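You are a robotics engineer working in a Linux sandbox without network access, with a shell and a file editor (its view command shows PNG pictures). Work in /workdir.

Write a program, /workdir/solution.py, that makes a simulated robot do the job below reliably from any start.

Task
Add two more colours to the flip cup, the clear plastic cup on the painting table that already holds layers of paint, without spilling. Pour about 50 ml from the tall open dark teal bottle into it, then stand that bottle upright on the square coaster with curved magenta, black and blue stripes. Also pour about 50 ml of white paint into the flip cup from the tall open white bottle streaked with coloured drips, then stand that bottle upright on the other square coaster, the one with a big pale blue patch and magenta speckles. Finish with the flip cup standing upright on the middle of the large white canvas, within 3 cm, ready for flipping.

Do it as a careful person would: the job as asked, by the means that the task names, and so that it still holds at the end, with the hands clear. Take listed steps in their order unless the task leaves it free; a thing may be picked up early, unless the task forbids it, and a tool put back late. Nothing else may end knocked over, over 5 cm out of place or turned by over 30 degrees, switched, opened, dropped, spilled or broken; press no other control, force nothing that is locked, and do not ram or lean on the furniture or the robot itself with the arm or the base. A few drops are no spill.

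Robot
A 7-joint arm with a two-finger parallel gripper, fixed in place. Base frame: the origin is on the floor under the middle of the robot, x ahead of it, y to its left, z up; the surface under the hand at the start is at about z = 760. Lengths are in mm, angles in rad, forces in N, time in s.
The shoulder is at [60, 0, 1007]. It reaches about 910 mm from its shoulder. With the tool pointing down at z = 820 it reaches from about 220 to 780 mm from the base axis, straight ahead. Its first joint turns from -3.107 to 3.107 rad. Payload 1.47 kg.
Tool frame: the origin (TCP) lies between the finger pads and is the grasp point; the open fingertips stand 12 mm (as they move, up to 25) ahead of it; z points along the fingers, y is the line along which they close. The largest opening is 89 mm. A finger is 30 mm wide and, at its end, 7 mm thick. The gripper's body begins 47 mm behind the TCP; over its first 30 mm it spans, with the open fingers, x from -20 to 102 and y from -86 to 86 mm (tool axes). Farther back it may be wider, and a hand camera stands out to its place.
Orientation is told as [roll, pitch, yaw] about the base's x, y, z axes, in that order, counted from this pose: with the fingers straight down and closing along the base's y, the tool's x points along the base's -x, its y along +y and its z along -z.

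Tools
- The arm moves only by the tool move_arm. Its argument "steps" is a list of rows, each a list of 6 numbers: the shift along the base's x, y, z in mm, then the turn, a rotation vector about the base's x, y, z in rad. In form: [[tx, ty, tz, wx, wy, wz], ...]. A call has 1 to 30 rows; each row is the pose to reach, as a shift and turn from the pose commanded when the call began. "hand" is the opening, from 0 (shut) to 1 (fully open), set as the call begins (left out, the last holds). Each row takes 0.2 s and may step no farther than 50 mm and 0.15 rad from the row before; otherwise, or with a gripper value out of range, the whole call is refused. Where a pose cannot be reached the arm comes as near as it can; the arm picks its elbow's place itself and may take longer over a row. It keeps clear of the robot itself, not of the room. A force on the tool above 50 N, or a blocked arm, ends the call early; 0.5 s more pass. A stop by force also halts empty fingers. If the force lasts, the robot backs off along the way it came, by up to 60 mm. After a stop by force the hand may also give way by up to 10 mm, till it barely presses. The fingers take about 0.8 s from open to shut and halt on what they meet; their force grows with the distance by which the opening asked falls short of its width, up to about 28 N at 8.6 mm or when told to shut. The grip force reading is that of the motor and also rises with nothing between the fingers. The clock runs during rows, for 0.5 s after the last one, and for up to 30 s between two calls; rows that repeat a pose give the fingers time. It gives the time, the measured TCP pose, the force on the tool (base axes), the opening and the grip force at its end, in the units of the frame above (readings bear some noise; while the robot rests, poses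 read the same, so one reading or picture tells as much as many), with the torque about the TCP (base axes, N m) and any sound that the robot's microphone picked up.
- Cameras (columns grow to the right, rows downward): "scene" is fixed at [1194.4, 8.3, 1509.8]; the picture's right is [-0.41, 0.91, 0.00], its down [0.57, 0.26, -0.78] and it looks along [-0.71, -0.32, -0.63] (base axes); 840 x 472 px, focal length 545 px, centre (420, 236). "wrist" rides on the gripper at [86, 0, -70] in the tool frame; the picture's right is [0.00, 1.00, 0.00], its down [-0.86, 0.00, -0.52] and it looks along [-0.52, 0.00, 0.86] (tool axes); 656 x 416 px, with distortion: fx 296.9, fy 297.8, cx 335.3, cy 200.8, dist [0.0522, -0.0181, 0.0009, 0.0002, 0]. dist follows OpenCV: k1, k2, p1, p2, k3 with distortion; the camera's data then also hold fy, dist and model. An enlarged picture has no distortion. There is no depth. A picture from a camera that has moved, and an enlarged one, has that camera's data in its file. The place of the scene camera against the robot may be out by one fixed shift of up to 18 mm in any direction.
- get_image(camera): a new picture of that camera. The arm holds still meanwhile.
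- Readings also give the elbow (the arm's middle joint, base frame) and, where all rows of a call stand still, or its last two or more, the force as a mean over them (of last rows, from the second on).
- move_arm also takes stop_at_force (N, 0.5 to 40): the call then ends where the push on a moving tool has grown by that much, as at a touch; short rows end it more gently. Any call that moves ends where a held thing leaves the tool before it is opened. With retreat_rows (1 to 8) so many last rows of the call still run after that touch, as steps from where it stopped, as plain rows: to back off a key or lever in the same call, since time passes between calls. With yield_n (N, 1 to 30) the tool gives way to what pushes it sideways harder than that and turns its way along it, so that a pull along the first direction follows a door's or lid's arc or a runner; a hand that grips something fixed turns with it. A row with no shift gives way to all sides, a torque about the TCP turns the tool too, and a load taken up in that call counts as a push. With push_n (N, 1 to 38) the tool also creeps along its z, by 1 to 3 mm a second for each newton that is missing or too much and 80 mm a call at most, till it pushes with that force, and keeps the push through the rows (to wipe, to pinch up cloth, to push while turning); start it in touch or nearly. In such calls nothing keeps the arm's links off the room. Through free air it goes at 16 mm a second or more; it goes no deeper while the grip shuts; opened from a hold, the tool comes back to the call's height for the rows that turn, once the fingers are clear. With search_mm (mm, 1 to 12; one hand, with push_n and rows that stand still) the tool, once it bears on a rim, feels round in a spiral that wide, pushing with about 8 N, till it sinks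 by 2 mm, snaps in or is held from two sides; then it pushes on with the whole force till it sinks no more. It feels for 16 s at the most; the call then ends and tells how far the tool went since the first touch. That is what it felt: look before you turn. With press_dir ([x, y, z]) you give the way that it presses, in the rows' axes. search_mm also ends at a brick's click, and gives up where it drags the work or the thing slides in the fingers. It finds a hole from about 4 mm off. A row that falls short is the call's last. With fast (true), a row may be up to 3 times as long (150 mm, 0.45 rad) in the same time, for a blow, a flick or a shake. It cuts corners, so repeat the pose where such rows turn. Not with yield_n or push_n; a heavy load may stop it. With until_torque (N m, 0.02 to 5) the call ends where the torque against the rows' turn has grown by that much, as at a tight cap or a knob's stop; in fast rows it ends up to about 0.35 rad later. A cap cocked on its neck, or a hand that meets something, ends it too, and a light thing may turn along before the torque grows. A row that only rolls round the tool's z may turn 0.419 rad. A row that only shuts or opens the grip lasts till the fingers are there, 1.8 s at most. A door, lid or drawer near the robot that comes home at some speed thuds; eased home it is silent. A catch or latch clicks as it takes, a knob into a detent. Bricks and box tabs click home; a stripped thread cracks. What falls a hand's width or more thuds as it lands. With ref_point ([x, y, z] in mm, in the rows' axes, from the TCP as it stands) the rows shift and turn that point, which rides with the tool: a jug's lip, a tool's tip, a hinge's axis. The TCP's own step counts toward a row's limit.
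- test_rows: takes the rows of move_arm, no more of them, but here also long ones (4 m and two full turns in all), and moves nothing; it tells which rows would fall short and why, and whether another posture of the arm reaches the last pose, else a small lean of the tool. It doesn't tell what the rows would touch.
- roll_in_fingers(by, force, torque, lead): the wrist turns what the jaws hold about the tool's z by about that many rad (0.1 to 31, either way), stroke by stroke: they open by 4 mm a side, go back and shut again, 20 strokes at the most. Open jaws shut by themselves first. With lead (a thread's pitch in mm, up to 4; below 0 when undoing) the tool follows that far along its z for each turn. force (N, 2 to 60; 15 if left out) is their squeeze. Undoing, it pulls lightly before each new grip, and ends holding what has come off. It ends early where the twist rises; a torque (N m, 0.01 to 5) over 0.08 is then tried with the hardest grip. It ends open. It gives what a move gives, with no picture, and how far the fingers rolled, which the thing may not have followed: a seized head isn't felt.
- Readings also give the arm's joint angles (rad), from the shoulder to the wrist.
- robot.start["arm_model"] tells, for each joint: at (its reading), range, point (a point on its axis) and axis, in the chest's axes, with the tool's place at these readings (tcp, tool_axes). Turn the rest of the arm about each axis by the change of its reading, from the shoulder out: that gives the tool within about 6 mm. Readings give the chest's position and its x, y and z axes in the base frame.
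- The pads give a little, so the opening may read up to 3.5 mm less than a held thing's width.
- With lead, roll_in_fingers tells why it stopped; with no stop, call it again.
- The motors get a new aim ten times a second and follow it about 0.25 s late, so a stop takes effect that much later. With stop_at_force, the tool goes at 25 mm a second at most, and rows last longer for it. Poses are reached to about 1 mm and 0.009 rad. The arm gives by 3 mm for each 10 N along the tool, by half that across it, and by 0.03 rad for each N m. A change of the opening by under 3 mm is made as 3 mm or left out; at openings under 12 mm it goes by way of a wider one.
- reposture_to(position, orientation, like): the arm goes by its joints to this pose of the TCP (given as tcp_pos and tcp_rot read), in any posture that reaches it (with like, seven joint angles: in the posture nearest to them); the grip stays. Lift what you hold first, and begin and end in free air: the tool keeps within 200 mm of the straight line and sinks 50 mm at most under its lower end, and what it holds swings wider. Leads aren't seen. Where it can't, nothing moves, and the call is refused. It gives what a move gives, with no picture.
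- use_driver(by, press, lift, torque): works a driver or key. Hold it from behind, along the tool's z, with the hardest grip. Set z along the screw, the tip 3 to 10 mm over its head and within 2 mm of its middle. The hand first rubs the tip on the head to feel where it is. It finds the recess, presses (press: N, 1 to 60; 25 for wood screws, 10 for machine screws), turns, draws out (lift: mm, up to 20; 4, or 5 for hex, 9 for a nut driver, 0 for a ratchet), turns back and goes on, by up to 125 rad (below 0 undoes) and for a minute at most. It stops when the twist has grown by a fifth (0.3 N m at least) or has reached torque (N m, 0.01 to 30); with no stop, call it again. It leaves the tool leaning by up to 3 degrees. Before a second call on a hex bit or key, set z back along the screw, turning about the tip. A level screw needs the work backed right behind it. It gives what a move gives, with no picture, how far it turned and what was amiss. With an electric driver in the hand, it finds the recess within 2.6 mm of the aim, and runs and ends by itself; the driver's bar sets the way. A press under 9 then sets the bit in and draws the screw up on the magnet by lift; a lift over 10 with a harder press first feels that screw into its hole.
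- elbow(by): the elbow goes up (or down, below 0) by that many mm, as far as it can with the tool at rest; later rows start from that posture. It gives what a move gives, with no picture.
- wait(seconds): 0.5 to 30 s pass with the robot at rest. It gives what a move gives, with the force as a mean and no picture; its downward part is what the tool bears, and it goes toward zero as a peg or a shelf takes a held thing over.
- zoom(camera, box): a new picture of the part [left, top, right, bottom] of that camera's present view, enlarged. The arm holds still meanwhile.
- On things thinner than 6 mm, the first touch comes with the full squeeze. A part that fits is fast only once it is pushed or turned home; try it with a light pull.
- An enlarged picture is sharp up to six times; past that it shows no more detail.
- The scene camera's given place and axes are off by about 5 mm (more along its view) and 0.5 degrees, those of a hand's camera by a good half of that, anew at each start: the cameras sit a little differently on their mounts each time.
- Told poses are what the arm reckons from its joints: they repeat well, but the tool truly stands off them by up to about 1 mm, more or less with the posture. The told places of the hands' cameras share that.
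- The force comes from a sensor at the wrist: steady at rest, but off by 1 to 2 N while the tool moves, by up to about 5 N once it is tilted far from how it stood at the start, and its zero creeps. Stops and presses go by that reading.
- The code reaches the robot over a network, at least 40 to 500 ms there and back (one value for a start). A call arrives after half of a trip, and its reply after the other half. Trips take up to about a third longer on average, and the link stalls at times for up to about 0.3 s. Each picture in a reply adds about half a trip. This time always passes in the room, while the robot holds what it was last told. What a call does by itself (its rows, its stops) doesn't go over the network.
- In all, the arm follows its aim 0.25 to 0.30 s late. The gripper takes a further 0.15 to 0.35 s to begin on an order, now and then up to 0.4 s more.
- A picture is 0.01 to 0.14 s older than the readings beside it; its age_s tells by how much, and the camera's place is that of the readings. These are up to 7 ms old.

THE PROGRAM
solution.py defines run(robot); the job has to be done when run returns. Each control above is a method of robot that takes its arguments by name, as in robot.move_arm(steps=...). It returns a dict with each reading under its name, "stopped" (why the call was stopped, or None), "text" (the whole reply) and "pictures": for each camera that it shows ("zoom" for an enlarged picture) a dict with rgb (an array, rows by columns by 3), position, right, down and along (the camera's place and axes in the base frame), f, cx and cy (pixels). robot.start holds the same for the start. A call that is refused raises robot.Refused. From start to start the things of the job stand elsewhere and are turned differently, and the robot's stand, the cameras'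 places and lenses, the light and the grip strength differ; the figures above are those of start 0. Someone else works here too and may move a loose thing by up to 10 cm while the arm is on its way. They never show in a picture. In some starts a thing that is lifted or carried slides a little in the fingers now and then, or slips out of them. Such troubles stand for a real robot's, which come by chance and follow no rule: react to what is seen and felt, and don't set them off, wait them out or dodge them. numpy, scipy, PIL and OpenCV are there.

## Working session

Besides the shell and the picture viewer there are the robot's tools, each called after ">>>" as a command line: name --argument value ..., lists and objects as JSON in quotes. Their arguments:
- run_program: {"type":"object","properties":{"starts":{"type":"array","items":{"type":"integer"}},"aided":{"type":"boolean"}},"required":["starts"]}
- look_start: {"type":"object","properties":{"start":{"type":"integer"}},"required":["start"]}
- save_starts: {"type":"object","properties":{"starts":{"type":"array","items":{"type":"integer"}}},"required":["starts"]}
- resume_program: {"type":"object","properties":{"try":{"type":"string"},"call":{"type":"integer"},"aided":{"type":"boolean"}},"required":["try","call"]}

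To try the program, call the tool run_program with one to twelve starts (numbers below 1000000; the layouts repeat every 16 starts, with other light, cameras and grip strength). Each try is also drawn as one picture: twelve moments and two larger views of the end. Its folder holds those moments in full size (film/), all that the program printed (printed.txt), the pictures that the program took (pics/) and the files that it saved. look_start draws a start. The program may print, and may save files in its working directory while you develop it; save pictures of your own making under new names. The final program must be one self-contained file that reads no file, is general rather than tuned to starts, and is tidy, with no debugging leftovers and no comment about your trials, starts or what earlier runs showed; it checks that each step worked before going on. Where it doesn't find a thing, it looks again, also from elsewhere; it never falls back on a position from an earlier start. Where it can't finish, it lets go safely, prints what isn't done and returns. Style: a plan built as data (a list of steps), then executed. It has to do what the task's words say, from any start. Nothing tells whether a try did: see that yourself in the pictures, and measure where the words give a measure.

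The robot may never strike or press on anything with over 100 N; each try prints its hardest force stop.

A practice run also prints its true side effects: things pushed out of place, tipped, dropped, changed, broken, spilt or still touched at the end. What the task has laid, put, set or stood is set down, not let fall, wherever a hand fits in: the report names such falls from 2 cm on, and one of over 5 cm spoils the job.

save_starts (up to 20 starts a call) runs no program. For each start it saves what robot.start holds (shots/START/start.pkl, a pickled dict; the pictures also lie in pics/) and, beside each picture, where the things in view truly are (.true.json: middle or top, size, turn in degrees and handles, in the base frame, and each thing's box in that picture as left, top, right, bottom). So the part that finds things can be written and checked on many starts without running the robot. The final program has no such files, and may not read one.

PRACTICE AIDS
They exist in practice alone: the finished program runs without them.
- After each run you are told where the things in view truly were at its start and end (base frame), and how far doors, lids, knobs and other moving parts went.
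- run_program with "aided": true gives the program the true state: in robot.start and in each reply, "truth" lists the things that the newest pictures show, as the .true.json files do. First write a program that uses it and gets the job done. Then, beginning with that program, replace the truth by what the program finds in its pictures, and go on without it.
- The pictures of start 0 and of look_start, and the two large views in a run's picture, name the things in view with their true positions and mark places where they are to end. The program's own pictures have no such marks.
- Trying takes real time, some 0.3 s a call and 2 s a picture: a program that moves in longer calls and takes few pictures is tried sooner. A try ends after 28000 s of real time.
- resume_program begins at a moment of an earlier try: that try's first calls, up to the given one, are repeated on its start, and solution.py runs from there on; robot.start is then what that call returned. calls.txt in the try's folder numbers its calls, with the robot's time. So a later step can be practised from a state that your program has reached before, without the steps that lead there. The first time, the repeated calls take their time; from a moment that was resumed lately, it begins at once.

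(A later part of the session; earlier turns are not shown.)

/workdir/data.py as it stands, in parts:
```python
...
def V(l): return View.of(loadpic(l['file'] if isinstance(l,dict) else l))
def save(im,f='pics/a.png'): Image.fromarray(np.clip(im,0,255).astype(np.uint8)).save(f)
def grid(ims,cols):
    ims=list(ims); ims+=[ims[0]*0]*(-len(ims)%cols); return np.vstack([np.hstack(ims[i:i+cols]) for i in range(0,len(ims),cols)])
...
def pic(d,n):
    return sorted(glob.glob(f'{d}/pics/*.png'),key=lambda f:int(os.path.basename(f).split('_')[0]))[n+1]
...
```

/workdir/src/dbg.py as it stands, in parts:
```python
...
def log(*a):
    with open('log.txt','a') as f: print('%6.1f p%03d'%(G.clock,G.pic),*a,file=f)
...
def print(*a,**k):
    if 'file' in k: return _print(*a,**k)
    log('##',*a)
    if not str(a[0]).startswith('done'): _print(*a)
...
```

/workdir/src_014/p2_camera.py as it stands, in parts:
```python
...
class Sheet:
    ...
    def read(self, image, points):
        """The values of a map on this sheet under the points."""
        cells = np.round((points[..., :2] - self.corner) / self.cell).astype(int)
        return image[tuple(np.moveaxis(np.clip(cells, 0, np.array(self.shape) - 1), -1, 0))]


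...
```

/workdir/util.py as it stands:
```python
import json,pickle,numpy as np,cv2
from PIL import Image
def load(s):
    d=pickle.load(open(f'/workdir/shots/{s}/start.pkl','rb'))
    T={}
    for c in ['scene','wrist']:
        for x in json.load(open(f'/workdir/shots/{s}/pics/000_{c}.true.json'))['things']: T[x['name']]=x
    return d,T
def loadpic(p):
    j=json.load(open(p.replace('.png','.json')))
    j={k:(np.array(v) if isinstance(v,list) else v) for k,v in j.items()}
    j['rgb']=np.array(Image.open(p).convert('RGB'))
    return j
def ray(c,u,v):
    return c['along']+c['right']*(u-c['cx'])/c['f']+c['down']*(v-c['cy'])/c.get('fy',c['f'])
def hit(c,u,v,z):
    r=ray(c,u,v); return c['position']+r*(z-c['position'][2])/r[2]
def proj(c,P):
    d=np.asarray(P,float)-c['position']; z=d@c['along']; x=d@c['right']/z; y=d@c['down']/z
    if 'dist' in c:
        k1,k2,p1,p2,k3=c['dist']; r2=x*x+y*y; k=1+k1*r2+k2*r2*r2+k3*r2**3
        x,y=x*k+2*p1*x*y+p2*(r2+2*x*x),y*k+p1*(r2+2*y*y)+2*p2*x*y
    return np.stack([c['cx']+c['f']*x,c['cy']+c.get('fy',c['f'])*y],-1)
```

View /workdir/pics/f4.png

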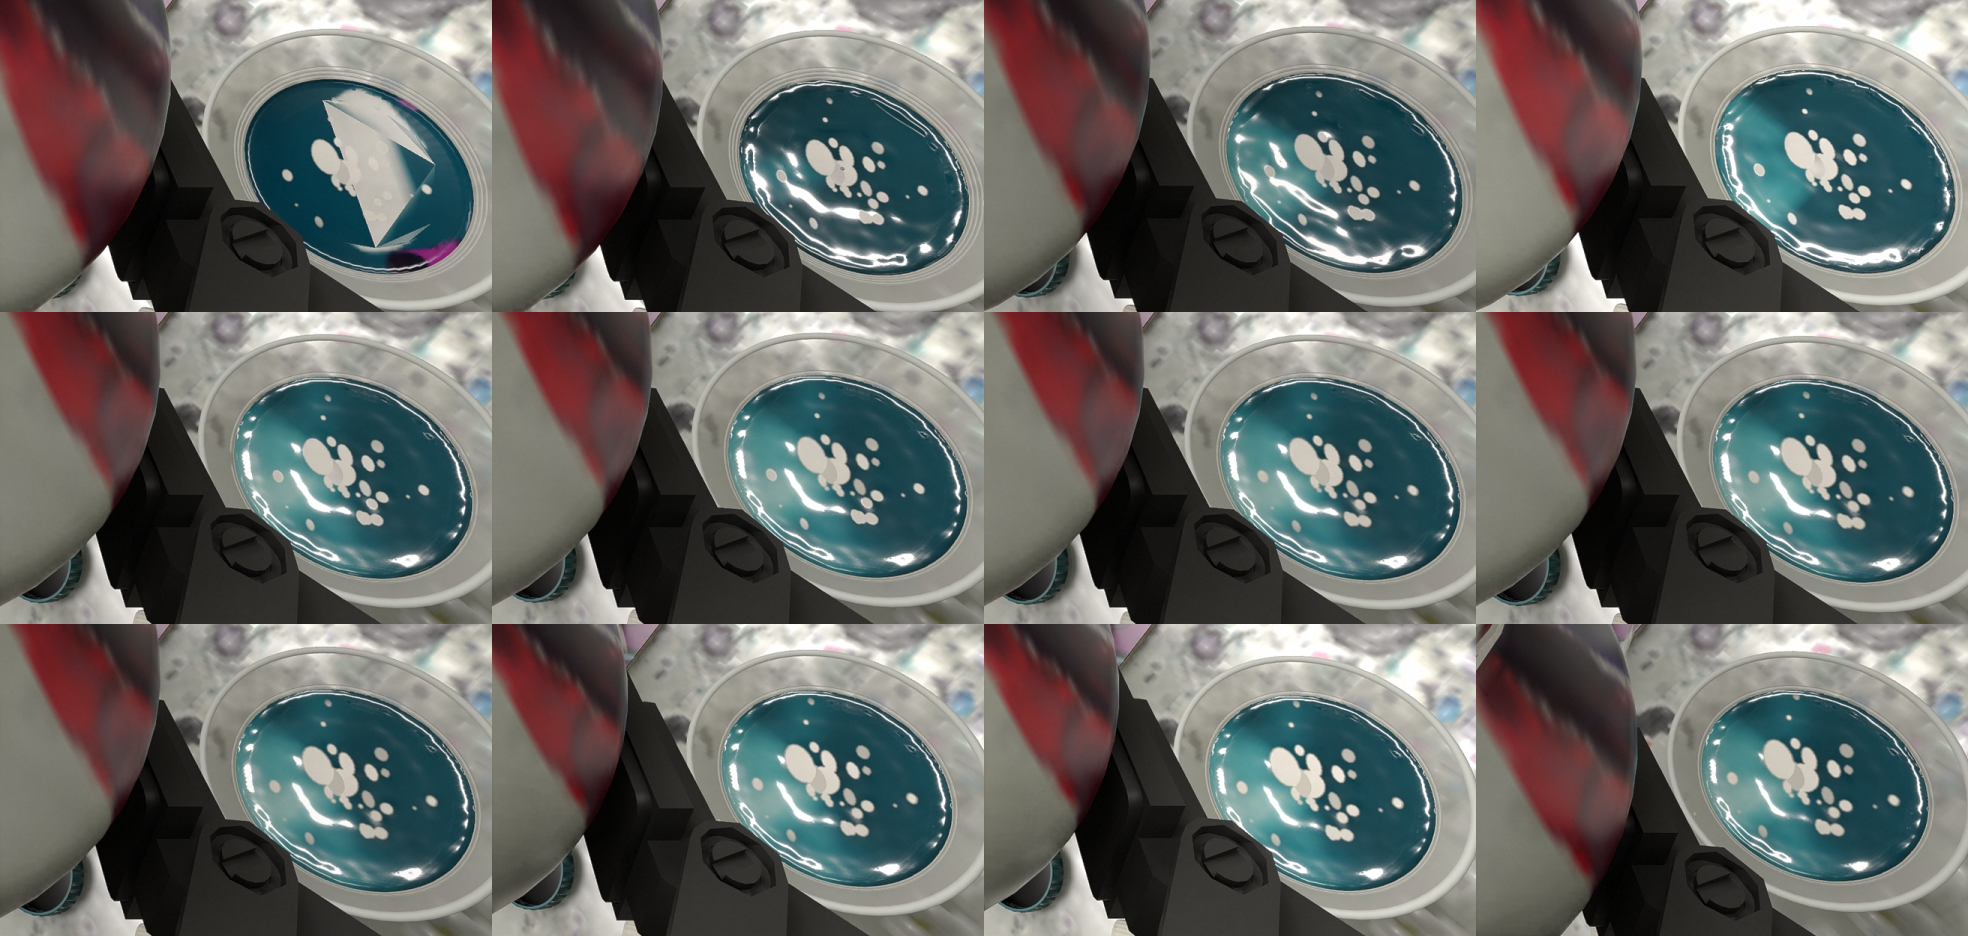

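View /workdir/pics/f5.png

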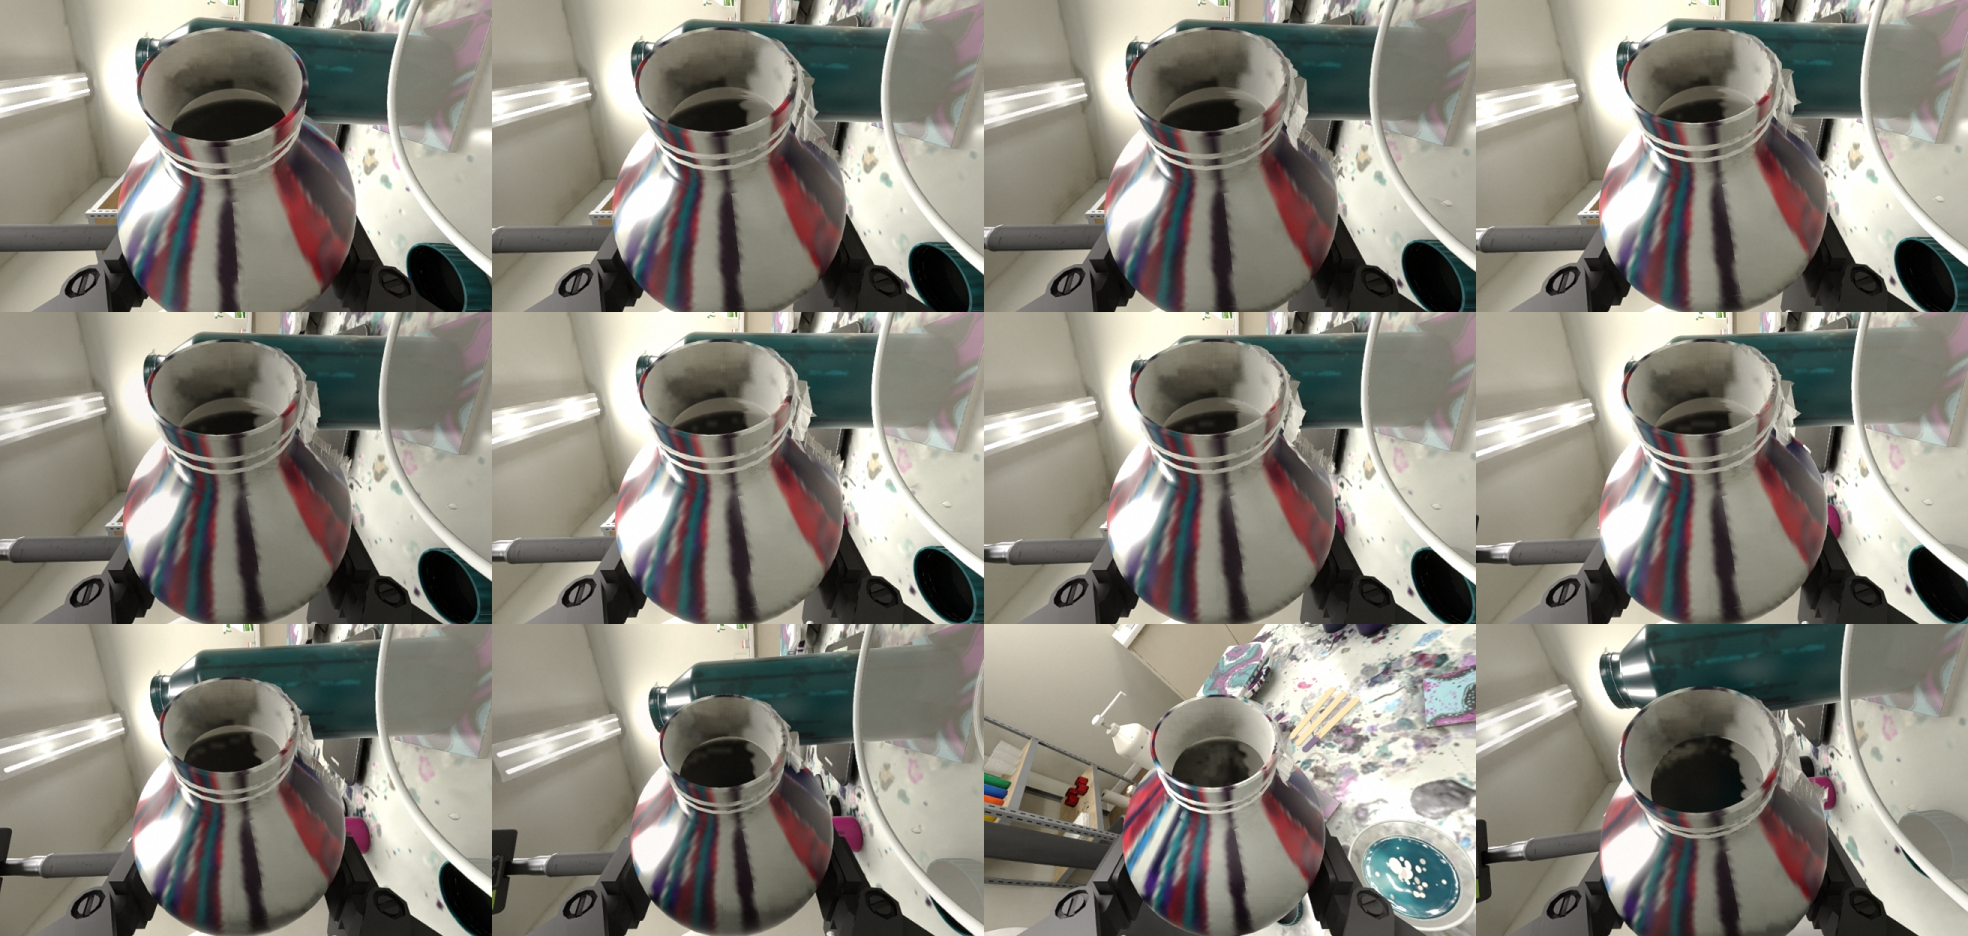

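View /workdir/runs/015_start66/film.png

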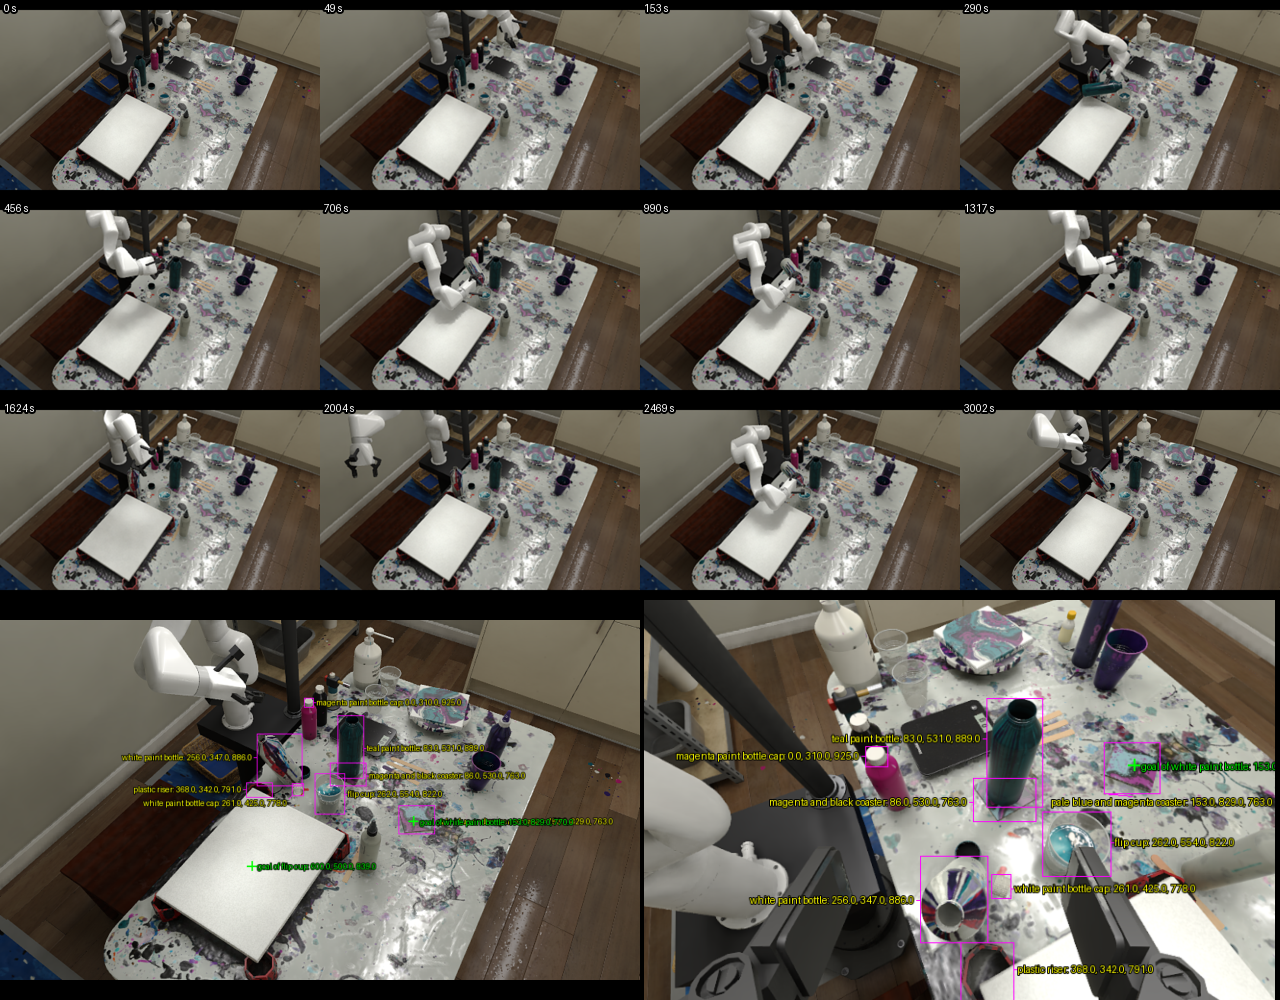

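```bash
cd /workdir; awk '/pick white/,0' runs/015_start66/log.txt | awk '$1>1500' | grep -E "DOSE|picked|##|LEVEL|stopped|SOUND|closed" | cut -c1-110 | awk '/DOSE/{printf "t%s ",$6;next}/LEVEL/{printf "%s | ",$5;next}{print ""; print}' | grep -v "^$" | head -70; ls runs/015_start66/film
```

```text
1546.4 p283 closed 78.0 28.1 [-0.5, 0.0, -1.0]
1550.4 p284 picked weight 1.77 brim 1.583
1550.4 p285 ## done: pick white bottle
1563.0 p288 stopped stopped in row 5: the held thing left the tool; the commanded pose is  [286.1, 326.0, 1026
1563.0 p288 ## failed: pour 50 ml from white bottle -> flip cup: the arm did not get there: stopped in row 5: 
1638.5 p312 ## done: survey
1638.5 p312 ## done: make room
1691.7 p319 closed 79.1 27.4 [-0.5, 0.1, -1.1]
1696.0 p320 picked weight 2.26 brim 1.583
1696.0 p321 ## done: pick white bottle
300.3 | t1.628 299.8 | t1.668 299.3 | t1.711 299.8 | t1.745 304.5 | t1.761 300.7 | t1.788 300.3 | 
1882.3 p350 ## failed: pour 50 ml from white bottle -> flip cup: only 38 ml came out of the white bottle
1892.6 p350 stopped stopped in row 16: the force on the tool changed by as much as was ask [290.3, 326.0, 927.
1893.9 p350 stopped stopped in row 3: the force on the tool changed by as much as was aske [290.2, 326.0, 927.
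1973.3 p374 ## done: survey
1973.3 p374 ## done: make room
2045.2 p381 closed 78.4 27.7 [-0.7, -0.9, -0.9]
2049.3 p382 picked weight 2.56 brim 1.583
2049.3 p383 ## done: pick white bottle
299.8 | t1.628 300.3 | t1.660 298.4 | t1.701 297.9 | t1.744 297.9 | t1.788 298.8 | t1.819 298.8 | 
2255.4 p412 ## failed: pour 50 ml from white bottle -> flip cup: only 37 ml came out of the white bottle
2267.5 p412 stopped stopped in row 16: the force on the tool changed by as much as was ask [278.1, 341.9, 925.
2268.8 p412 stopped stopped in row 3: the force on the tool changed by as much as was aske [278.1, 341.8, 925.
2346.1 p436 ## done: survey
2346.1 p436 ## done: make room
2416.1 p443 closed 77.7 27.7 [-1.0, -1.6, -0.5]
2420.2 p444 picked weight 1.57 brim 1.583
2420.2 p445 ## done: pick white bottle
299.8 | t1.628 296.0 | t1.673 295.6 | t1.720 298.4 | t1.745 296.0 | t1.790 298.8 | t1.814 296.5 | 
2641.9 p474 ## failed: pour 50 ml from white bottle -> flip cup: only 34 ml came out of the white bottle
2654.7 p474 stopped stopped in row 18: the force on the tool changed by as much as was ask [272.2, 346.4, 940.
2656.1 p474 stopped stopped in row 3: the force on the tool changed by as much as was aske [272.2, 346.3, 940.
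2736.4 p498 ## done: survey
2736.4 p498 ## done: make room
2805.2 p505 closed 77.3 27.6 [-0.7, -1.6, -0.8]
2809.3 p506 picked weight 3.22 brim 1.583
2809.3 p507 ## done: pick white bottle
301.2 | t1.632 301.7 | t1.669 297.4 | t1.718 298.4 | t1.755 297.4 | t1.804 297.4 | 
2981.1 p532 ## failed: pour 50 ml from white bottle -> flip cup: only 30 ml came out of the white bottle
2991.6 p532 stopped stopped in row 16: the force on the tool changed by as much as was ask [249.4, 360.0, 938.
2992.9 p532 stopped stopped in row 3: the force on the tool changed by as much as was aske [249.5, 360.0, 938.
3002.2 p532 ## not done: survey; make room; pick white bottle; pour 50 ml from white bottle -> flip cup; stand
00_0s.png
01_49s.png
02_153s.png
03_290s.png
04_456s.png
05_706s.png
06_990s.png
07_1317s.png
08_1624s.png
09_2004s.png
10_2469s.png
11_3002s.png
```

```bash
cd /workdir; python - <<'E'
exec(open('data.py').read())
d='runs/015_start66'
ims=[]
for k in (89,93,97,101,105,109,113,125,187):
    im=V(pic(d,k)).image[20:260,170:520]; im=255*(im/255)**0.7; ims.append(cv2.resize(im,None,fx=1.8,fy=1.8,interpolation=cv2.INTER_CUBIC))
save(grid(ims,3),'pics/f5.png')
for f in ('05_706s','06_990s','10_2469s'): print(Image.open(f'{d}/film/{f}.png').size)
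E
```

```text
(640, 400)
(640, 400)
(640, 400)
```

View /workdir/pics/f5.png

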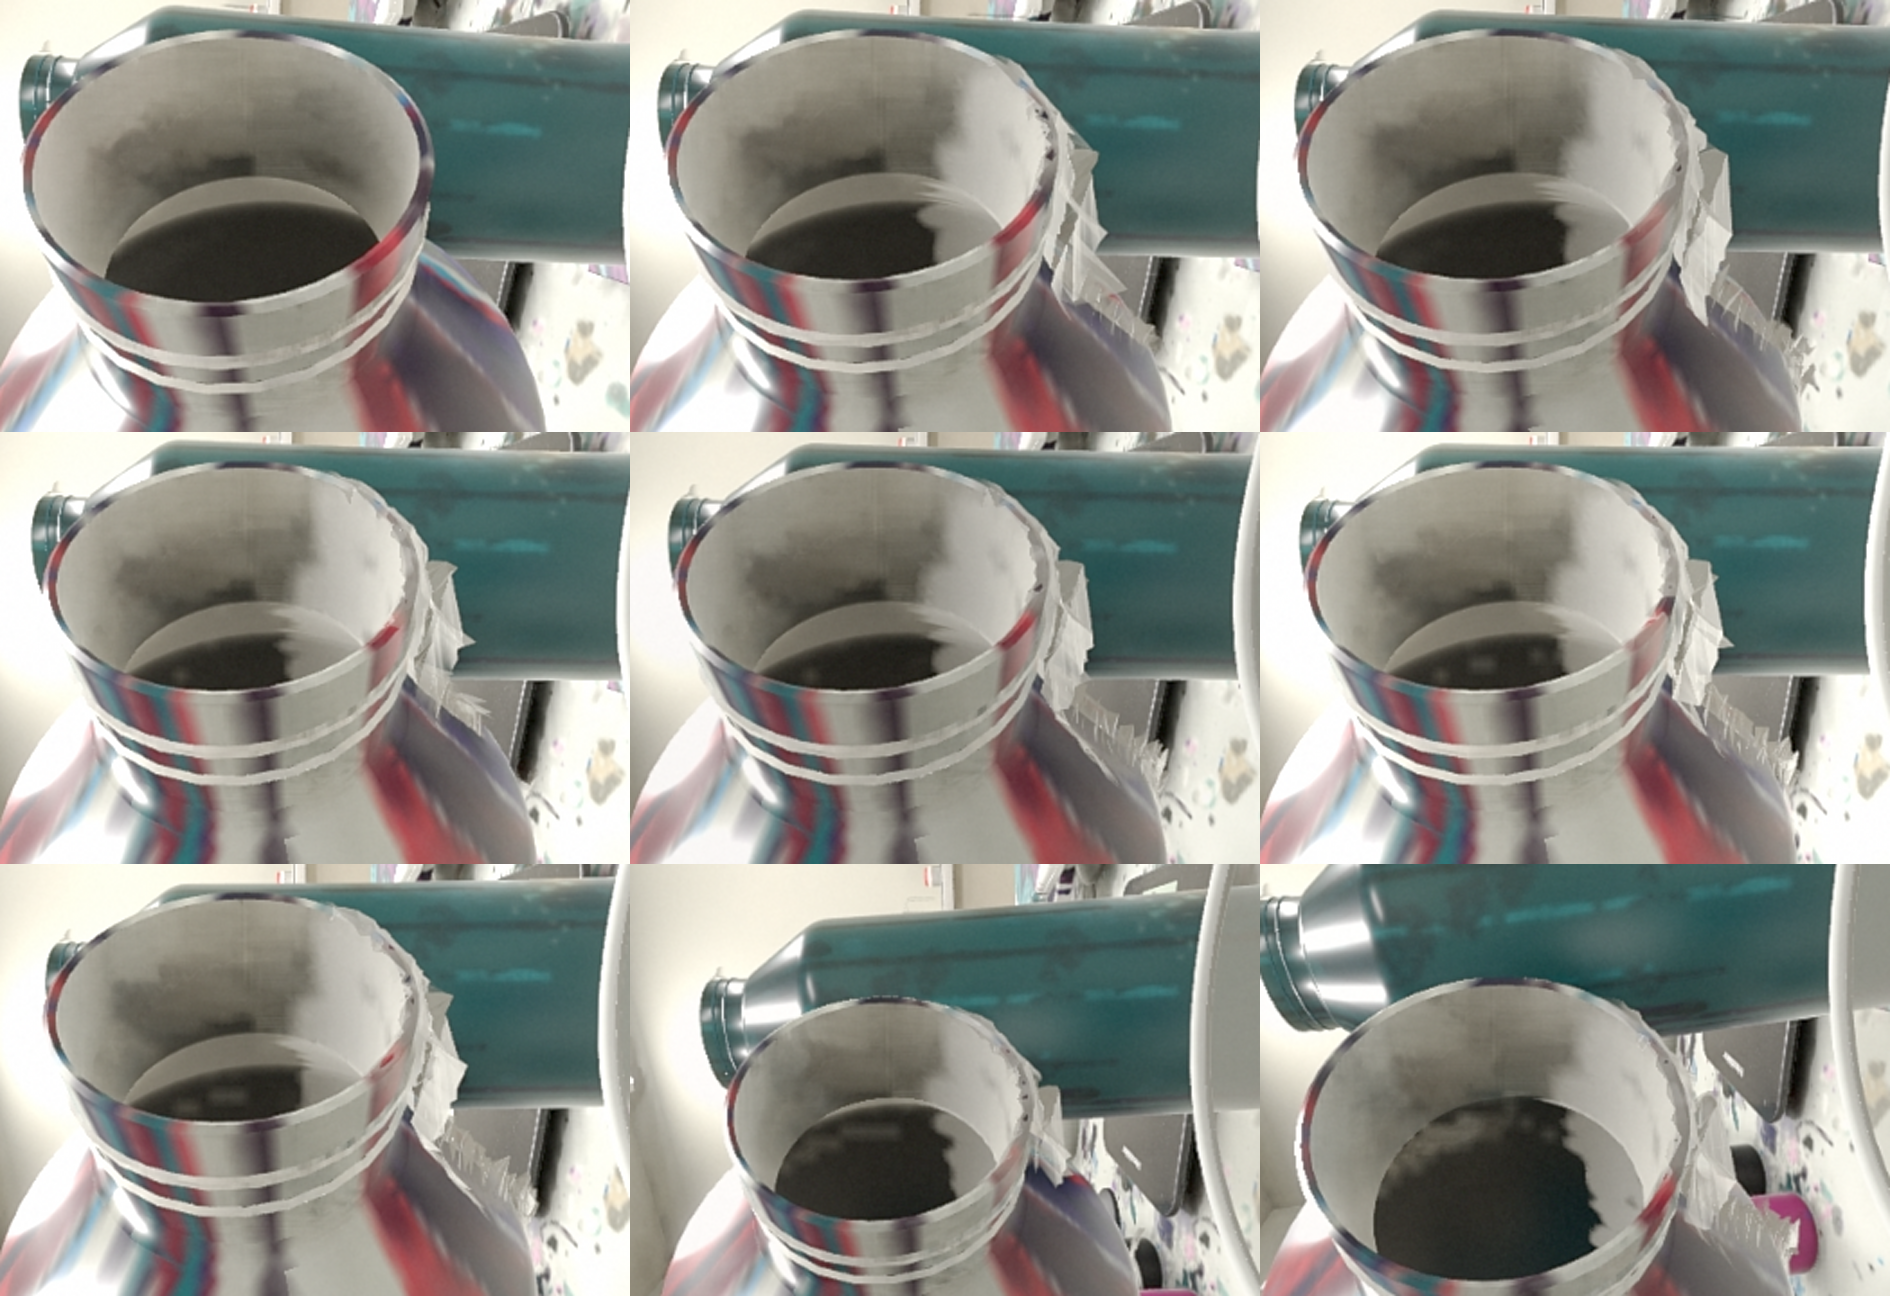

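```bash
cd /workdir; python - <<'E'
exec(open('data.py').read())
ims=[]
for d,n in (('runs/015_start70','teal'),('runs/015_start70','white'),('runs/015_start64','white')):
    L=[(int(l.split()[1][1:]),l.split()[4]) for l in open(d+'/log.txt') if 'LEVEL '+n in l]
    for k,v in L:
        im=np.ascontiguousarray(cv2.resize(V(pic(d,k)).image,(394,250),interpolation=cv2.INTER_AREA).astype(np.uint8)); cv2.putText(im,f'{d[-2:]} {n} {k} {v}',(5,20),0,.6,(255,255,0),2); ims.append(im)
save(grid(ims,5),'pics/f4.png')
E
```

```text
(no output)
```

View /workdir/pics/f4.png

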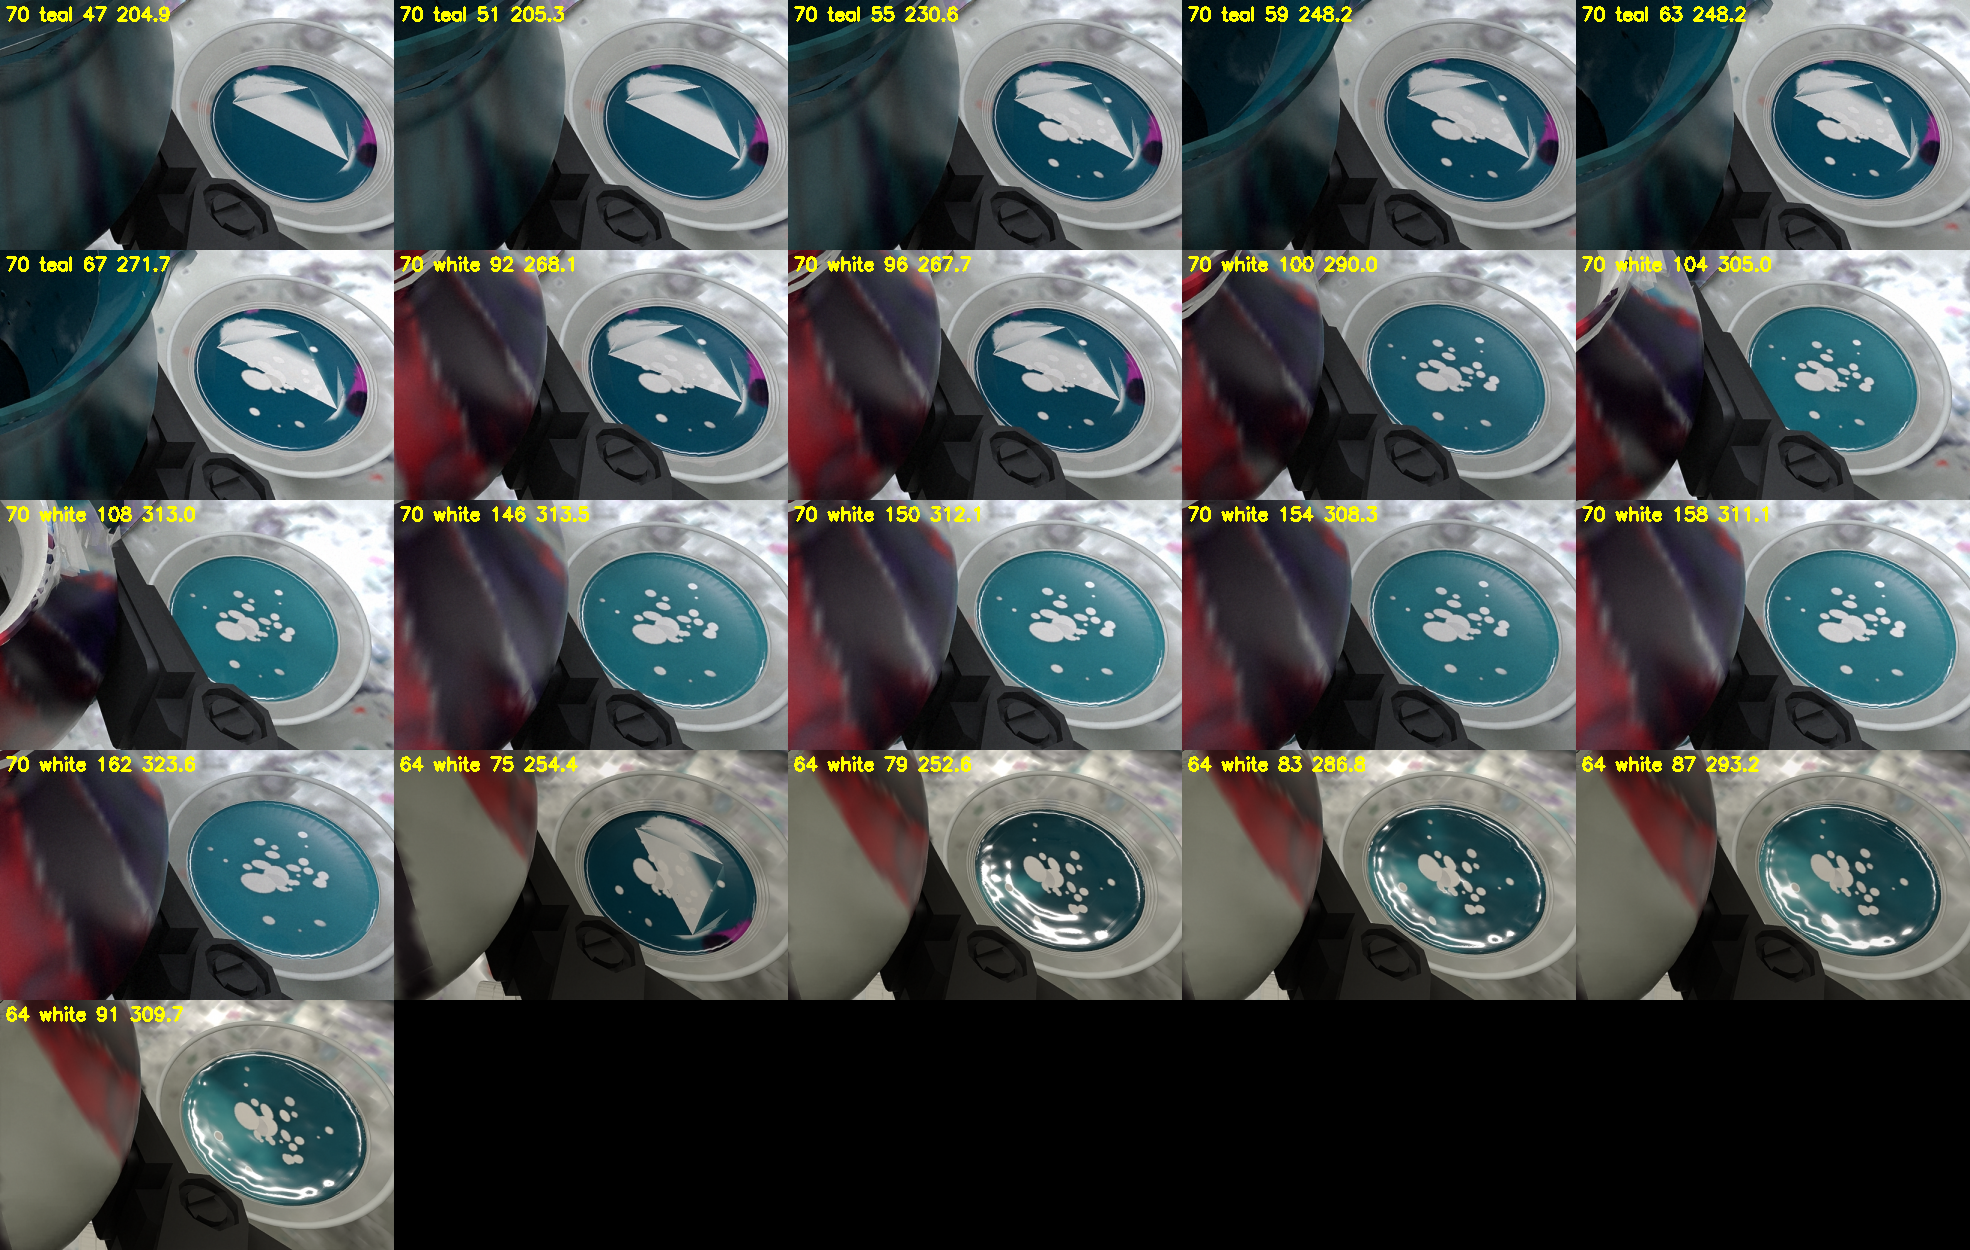

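```bash
cd /workdir; for d in runs/010_* runs/011_*; do echo -n "$(stat -c %y $d/log.json | cut -c12-16) "; done; echo; awk '$1>430 && $1<580' runs/015_start67/log.txt | cut -c1-150; echo; awk '$1>2700' runs/015_start66/log.txt | grep -v -E "DOSE|GAIN|LEVEL|scene" | cut -c1-150
```

```text
05:35 05:36 05:36 05:34 05:35 05:35 05:36 05:36 05:35 05:39 05:34 05:35 05:53 05:53 05:53 05:53 05:54 05:53 05:53 05:53 
 433.5 p081 picked weight 5.17 brim 1.530
 433.5 p082 hold [0. 0. 0.] w 77.3
 433.5 p082 ## done: pick white bottle
 433.5 p083 hold [0. 0. 0.] w 77.3
 433.5 p084 find teal  scene 0.52 shift [1.8 0.8] 
 433.5 p085 find flip  scene 0.47 shift [-124.2 -113. ] 
 433.5 p085 plan ['pour', 'stand'] white cost 10.3 e1500 4s [ -3.08  -1.49 275.    45.  ]
 458.9 p086 hold [0. 0. 0.] w 77.3
 472.5 p089 hold [-0.5  0.   0. ] w 76.9
 486.6 p092 hold [-0.5  0.   0. ] w 76.9
 486.6 p095 find flip  wrist 0.73 shift [124.5 113.2] 
 486.6 p095 LEVEL white nan score 0.08 cup [236.89 542.8  760.  ]
 501.2 p096 hold [0. 0. 0.] w 76.9
 501.2 p097 find teal  scene 0.49 shift [1.5 1. ] 
 501.2 p098 find flip  scene 0.73 shift [0. 0.] 
 501.2 p098 plan ['pour', 'stand'] white cost 6.5 e1500 5s [ -3.86  -1.44 275.    45.  ]
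 524.4 p099 hold [0. 0. 0.] w 76.9
 524.4 p100 LEVEL white 251.7 score 0.74 cup [236.99 542.8  760.  ]
 530.8 p101 hold [0. 0. 0.] w 76.9
 530.8 p102 find flip  scene 0.30 shift [-93.  75.] 
 544.0 p102 DOSE white tilt 1.575 for 4.6 brim 1.530
 551.6 p103 hold [0. 0. 0.] w 76.9
 551.6 p104 LEVEL white 250.0 score 0.73 cup [236.49 542.55 760.  ]
 551.6 p104 GAIN -1.7 expected 11.5 total -1.7
 558.8 p105 hold [ 0.  -0.5  0. ] w 76.9
 558.8 p106 find flip  scene 0.01 shift [-0.2  0.5] 
 573.5 p106 DOSE white tilt 1.616 for 4.6 brim 1.571

2729.2 p494 travel off [-0.05  0.09  0.84  1.58 -0.51  0.9   0.7 ] [ 0.08  0.08  0.7   1.59 -0.47  0.89  0.68]
2734.2 p496 travel off [-0.35  0.1   0.54  1.56  0.34  0.87 -0.62] [-0.25  0.1   0.43  1.55  0.36  0.87 -0.63]
2736.4 p498 find teal  wrist 0.69 shift [0.2 0.8] 
2736.4 p498 find white wrist 0.44 shift [-20.2  12.2] 
2736.4 p498 find flip  wrist 0.61 shift [-0.5  0.2] 
2736.4 p498 survey 12 missing [] errors [ 4.94 -1.64 -1.76  0.29 -2.55  0.29] [ 6.58 -5.51 -8.78 -2.29 -2.92  0.83] 20s
2736.4 p498 teal b  white   flip c  speckl  stripe  canvas 
2736.4 p498 ## done: survey
2736.4 p498 make room [] False
2736.4 p498 ## done: make room
2736.4 p501 plan ['pick', 'pour', 'stand'] white cost 8.5 e1500 10s [  2.36  -1.49 275.    45.  ]
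2788.2 p502 find white wrist 0.49 shift [-1.5  1.8] 
2791.3 p503 find white wrist 0.51 shift [-0.5 -0.2] 
2794.2 p504 find white wrist 0.52 shift [-0.2 -0.5] 
2796.8 p505 find white wrist 0.53 shift [-0.5  0.2] 
2805.2 p505 closed 77.3 27.6 [-0.7, -1.6, -0.8]
2809.3 p506 picked weight 3.22 brim 1.583
2809.3 p507 hold [0. 0. 0.] w 77.3
2809.3 p507 ## done: pick white bottle
2809.3 p508 hold [0. 0. 0.] w 77.3
2809.3 p510 plan ['pour', 'stand'] white cost 7.7 e1500 9s [  2.48  -1.45 275.    45.  ]
2837.6 p511 hold [-5.5  -0.31  0.02] w 76.6
2843.7 p513 hold [-7.5  -3.81  0.02] w 76.6
2864.8 p515 hold [-10.5   -4.43   0.06] w 76.6
2871.6 p517 hold [-12.    -4.43   0.06] w 76.6
2893.5 p519 hold [-12.    -4.43   0.06] w 76.6
2899.8 p521 hold [-12.    -4.43   0.06] w 76.6
2920.7 p523 hold [-19.5   -5.58   0.07] w 76.6
2926.9 p525 hold [-20.    -5.58   0.07] w 76.6
2948.3 p527 hold [-20.    -5.58   0.07] w 76.6
2955.1 p529 hold [-19.5   -7.58   0.07] w 76.6
2975.6 p531 hold [-18.5   -7.93   0.06] w 76.6
2981.1 p532 ## failed: pour 50 ml from white bottle -> flip cup: only 30 ml came out of the white bottle
2981.1 p532 plan ['stand'] white cost 1.8 e1500 3s 
2991.6 p532 stopped stopped in row 16: the force on the tool changed by as much as was ask [249.4, 360.0, 938.2] [-0.4, -1.7, -1.1] 76.6
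2992.9 p532 stopped stopped in row 3: the force on the tool changed by as much as was aske [249.5, 360.0, 938.1] [-0.5, -1.8, -0.7] 76.6
2992.9 p532 lowered [248.91 360.68 759.6    2.7   -0.    -0.  ]
3002.2 p532 let go
3002.2 p532 ## not done: survey; make room; pick white bottle; pour 50 ml from white bottle -> flip cup; stand white bottle -> speckled coaster; pick 
```

```bash
cd /workdir; for s in 64 65 66 67 68 69 70 71; do echo == $s; awk '$1<1100' runs/015_start$s/log.txt | grep -E "hold|closed|lowered" | sed -E 's/^ *[0-9.]+ p[0-9]+ //; s/hold \[ *//; s/\] w / w/; s/  +/ /g' | awk '/closed/{printf "\nC%s/%s: ",$2,$3;last="";next}/lowered/{printf " %s",$0;next}{if($0!=last)printf "(%s) ",$0; last=$0}'; echo; done
```

```text
== 64

C79.6/20.8: (0. 0. 0. w79.6) (-3. -0.15 0.01 w79.6) (-5.5 0.35 0.01 w79.6) (-14.5 -0.15 0.01 w79.6)  lowered [499.86 -82.86 767.31 -1.94 -0. -0. ]
C79.6/21.0: (0. 0. 0. w79.6) (-1.5 -0.12 0.04 w78.9) (-2. -0.12 0.04 w78.9) (-2.5 -0.12 0.04 w78.9) (-2. -0.12 0.04 w78.9)  lowered [ 795.52 -285.77 769.19 -0.12 0. 0. ]
C74.0/10.0: (0.5 0. 0. w73.6) (-1. 0.28 -0.05 w74.0) (-0.5 0.82 -0.04 w74.0)  lowered [ 452.02 -596.4 840.9 -0.13 0. -0. ]
== 65

C74.0/12.0: (0. 0. 0. w73.6) (-0.5 -0.54 -0.01 w73.6) (-0.5 -0.59 -0.02 w73.6)  lowered [350.81 555.7 760.2 0.06 -0. -0. ]
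C76.8/28.3: (0. 0. 0. w76.8) (-6. -1. 0. w76.8) (-5. -1.5 0. w76.8) (-11. -1.81 0.02 w76.8) (-17.5 -1.62 0.04 w77.2) (-18. -1.62 0.04 w77.2) (-18. -2.12 0.04 w77.2) (-18. -1.62 0.04 w77.2) (-18. -2.12 0.04 w76.8) (-18. -1.96 0.03 w76.8) (-22.5 -2.12 0.04 w76.8)  lowered [137.45 577.77 767.7 3.04 -0. -0. ]
C77.6/27.8: (0. 0. 0. w77.6) (0. -0.34 -0.01 w77.6) (-0.5 -0.34 -0.01 w77.6) (0. -0.34 -0.01 w77.6) (-6. -0.15 0.01 w76.8) (-6. -0.31 0.02 w76.8) (-5.5 -0.31 0.02 w76.8)  lowered [187.64 804.37 768.5 2.28 0. -0. ]
C74.4/12.7: (-1.5 1.18 0.04 w74.0) (-2.5 1.41 0.09 w74.0) (-1.5 3.32 0.07 w74.0) (-1.5 3.27 0.06 w74.0)  lowered [649.65 502.34 840.69 -0.09 0. 0. ]
== 66

C78.8/27.8: (-19.5 0.81 -0.02 w78.0) 
C78.8/28.1: (-0.5 0. 0. w78.8) (0. 0.5 0. w78.8) (-0.5 0. 0. w78.8) (-0.5 0.5 0. w78.8) (0. 0. 0. w78.4) (0. 0.16 -0.01 w78.0) (-0.5 0.16 -0.01 w78.0) (0. 0.66 -0.01 w78.0) (-1. 0.66 -0.01 w76.6) (-1. 1.16 -0.01 w76.6)  lowered [ 86.26 530.82 767.93 0.2 0. -0. ]
C79.1/27.8: (0. 0. 0. w79.1) (-0.5 2. 0. w78.8) (-1. 2.5 0. w78.8) (-2.5 5. 0. w77.3) (-8. 4.85 0.01 w76.6) (-14. 4.85 0.01 w76.6)  lowered [281.18 329.12 760.28 2.46 0. 0. ]
C78.8/28.2: (0. 0. 0. w78.8) (-1. -0.15 0.01 w77.7) (-2. 0.35 0.01 w77.7) (-3.5 0. 0. w77.7) (-5. -1.96 0.03 w76.6) (-5. -2.31 0.02 w76.6) (-4.5 -2.81 0.02 w76.6) (-4.5 -2.31 0.02 w76.6)  lowered [284.71 326.94 762.2 2.56 0. -0. ]
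== 67

C77.9/27.0: (0. 0. 0. w77.9) (-1. 0.31 -0.02 w76.9) (-0.5 0.16 -0.01 w76.9) (-1. 0.66 -0.01 w76.9) (-1. 1.16 -0.01 w76.9) (-1. 1.5 0. w76.9) (-7. 1.38 0.04 w76.9)  lowered [ 40.04 591. 772.6 3.06 -0. -0. ]
C77.3/27.0: (0. 0. 0. w77.3) (-0.5 0. 0. w76.9) (0. 0. 0. w76.9) (0. -0.5 0. w76.9) (0.5 -0.5 0. w76.9) (-10. -1.05 0.1 w76.9) (-10. -1.55 0.1 w76.9) (-14.5 -1.51 0.13 w76.9) (-18.5 -2.36 0.12 w76.9) (-18. -2.36 0.12 w76.9)  lowered [203.06 694.63 768.58 2.41 -0. 0. ]
C73.9/13.5: (-0.5 0.05 0.01 w73.9) (0. 1.55 0.01 w73.9)  lowered [554.61 498.52 840.07 0.07 -0. 0. ]
== 68

C73.6/12.3: (-1.5 1.73 0.05 w73.6) (-1. 2.27 0.06 w73.2) (-1.5 2.27 0.06 w73.2)  lowered [141.7 756.02 760.89 1. -0. -0.01]
C77.6/27.6: (0. 0. 0. w77.6) (0. 0.35 0.01 w77.6) (0. -0.15 0.01 w77.2) (0.5 -0.15 0.01 w77.2) (0. -0.15 0.01 w77.2)  lowered [113.67 460.82 767.3 -2.9 0. -0. ]
C79.2/27.5: (0. 0. 0. w79.2)  lowered [309.88 689.52 767.39 2.41 -0. 0. ]
C73.2/12.3: (0. 0. 0. w72.8) (-0.5 0. 0. w72.8) (0.5 3. 0. w72.8) (-2. 2. 0. w72.8)  lowered [644.15 501.47 838.29 0.15 0. 0. ]
== 69

C73.5/12.5: (-2.5 2.82 0.07 w73.5) (-2. 2.77 0.06 w73.5) (-2. 2.73 0.05 w73.5)  lowered [283.99 598.29 760.35 0.21 0. -0. ]
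C79.4/28.1: (0. 0. 0. w79.4)  lowered [ 61.66 413.06 767.4 -0.15 -0. -0. ]
C78.4/27.6: (0. 0. 0. w78.4) (-0.5 -0.34 -0.01 w78.4) (-1.5 -0.34 -0.01 w78.4) (-1. 0. 0. w78.4) (0. -0.15 0.01 w78.4) (-1. 0. 0. w78.4) (0. -0.15 0.01 w78.4) (-0.5 -0.5 0. w78.4) (0. -0.15 0.01 w78.4) (-0.5 -0.5 0. w78.4) (0.5 -0.15 0.01 w78.4)  lowered [102.08 817.52 768.2 2.19 0. -0. ]
C73.5/13.3: (-0.5 0. 0. w73.5) (-0.5 0.55 0.01 w73.5) (-0.5 3.82 0.07 w73.5) (-1.5 3.81 0.07 w73.5)  lowered [596.87 503.45 840.74 -0.21 -0. -0. ]
== 70

C79.5/27.8: (-16.5 -0.19 -0.02 w79.5) 
C77.9/27.8: (0. 0. 0. w77.9) (-0.5 0.16 -0.01 w77.2) (-2. 0.19 0.02 w77.2) (-2.5 0.19 0.02 w77.2) (-2. 0.54 0.03 w77.2) (-7.5 0.61 0.09 w76.9) (-8.5 0.61 0.09 w76.9) (-15.5 0.8 0.11 w76.9)  lowered [ 59.52 488.39 767.5 -2.92 0. -0. ]
C77.5/27.8: (0. 0. 0. w77.5) (-9.5 0.19 0.02 w76.9) (-10.5 0.19 0.02 w76.9) (-9.5 0.19 0.02 w76.9) (-10. 0.19 0.02 w76.9) (-14. -0.62 0.04 w76.9) (-22.5 -1.43 0.06 w76.9) (-24.5 -4.39 0.09 w76.9) (-34. -4.39 0.09 w76.9)  lowered [281.8 328.71 757.19 2.72 -0. 0. ]
C79.5/27.7: (0. 0. 0. w79.5) (-3. 0.16 -0.01 w78.9) (-1. 0. 0. w78.9) (-3. 0.16 -0.01 w78.9) (-1. 0. 0. w78.9) (-3. 1. 0. w78.9) (-1. 0.85 0.01 w78.9) (-1. 0.35 0.01 w77.9) (-1.5 0.5 0. w77.9) (-2.5 0.5 0. w77.9)  lowered [ 83.12 692.63 766.48 2.59 0.01 0. ]
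C73.6/13.1: (0. 0. 0. w73.6) (0. 0.55 0.01 w73.6)  lowered [598.31 500.55 840.07 1.38 -0. 0. ]
== 71

C78.9/27.6: (0. 0. 0. w78.9) (-0.5 0.5 0. w77.9) (-2. 1.11 0.09 w77.2) (-2. 1.45 0.1 w77.2) (-7.5 1.3 0.11 w76.8)  lowered [ 80.46 500.42 768.7 -2.99 -0. -0. ]
C78.5/27.5: (0. 0. 0. w78.5) (-0.5 -0.5 0. w76.8) (-5. -0.15 0.01 w76.8) (-7. -0.15 0.01 w76.8) (-5.5 -0.15 0.01 w76.8) (-17. -0.31 0.02 w76.8) (-12. -0.62 0.04 w76.8) (-14.5 -0.46 0.03 w76.8) (-15.5 -1.12 0.04 w76.8) (-15. -0.77 0.05 w76.8)  lowered [137.3 667.46 767.49 2.69 -0. 0. ]
C73.4/12.6: (1. -0.04 -0.01 w73.4) (0. -0.04 -0.01 w73.4) (0. 0.55 0.01 w73.4)  lowered [596.43 502.01 839.73 1.6 0. 0. ]
```

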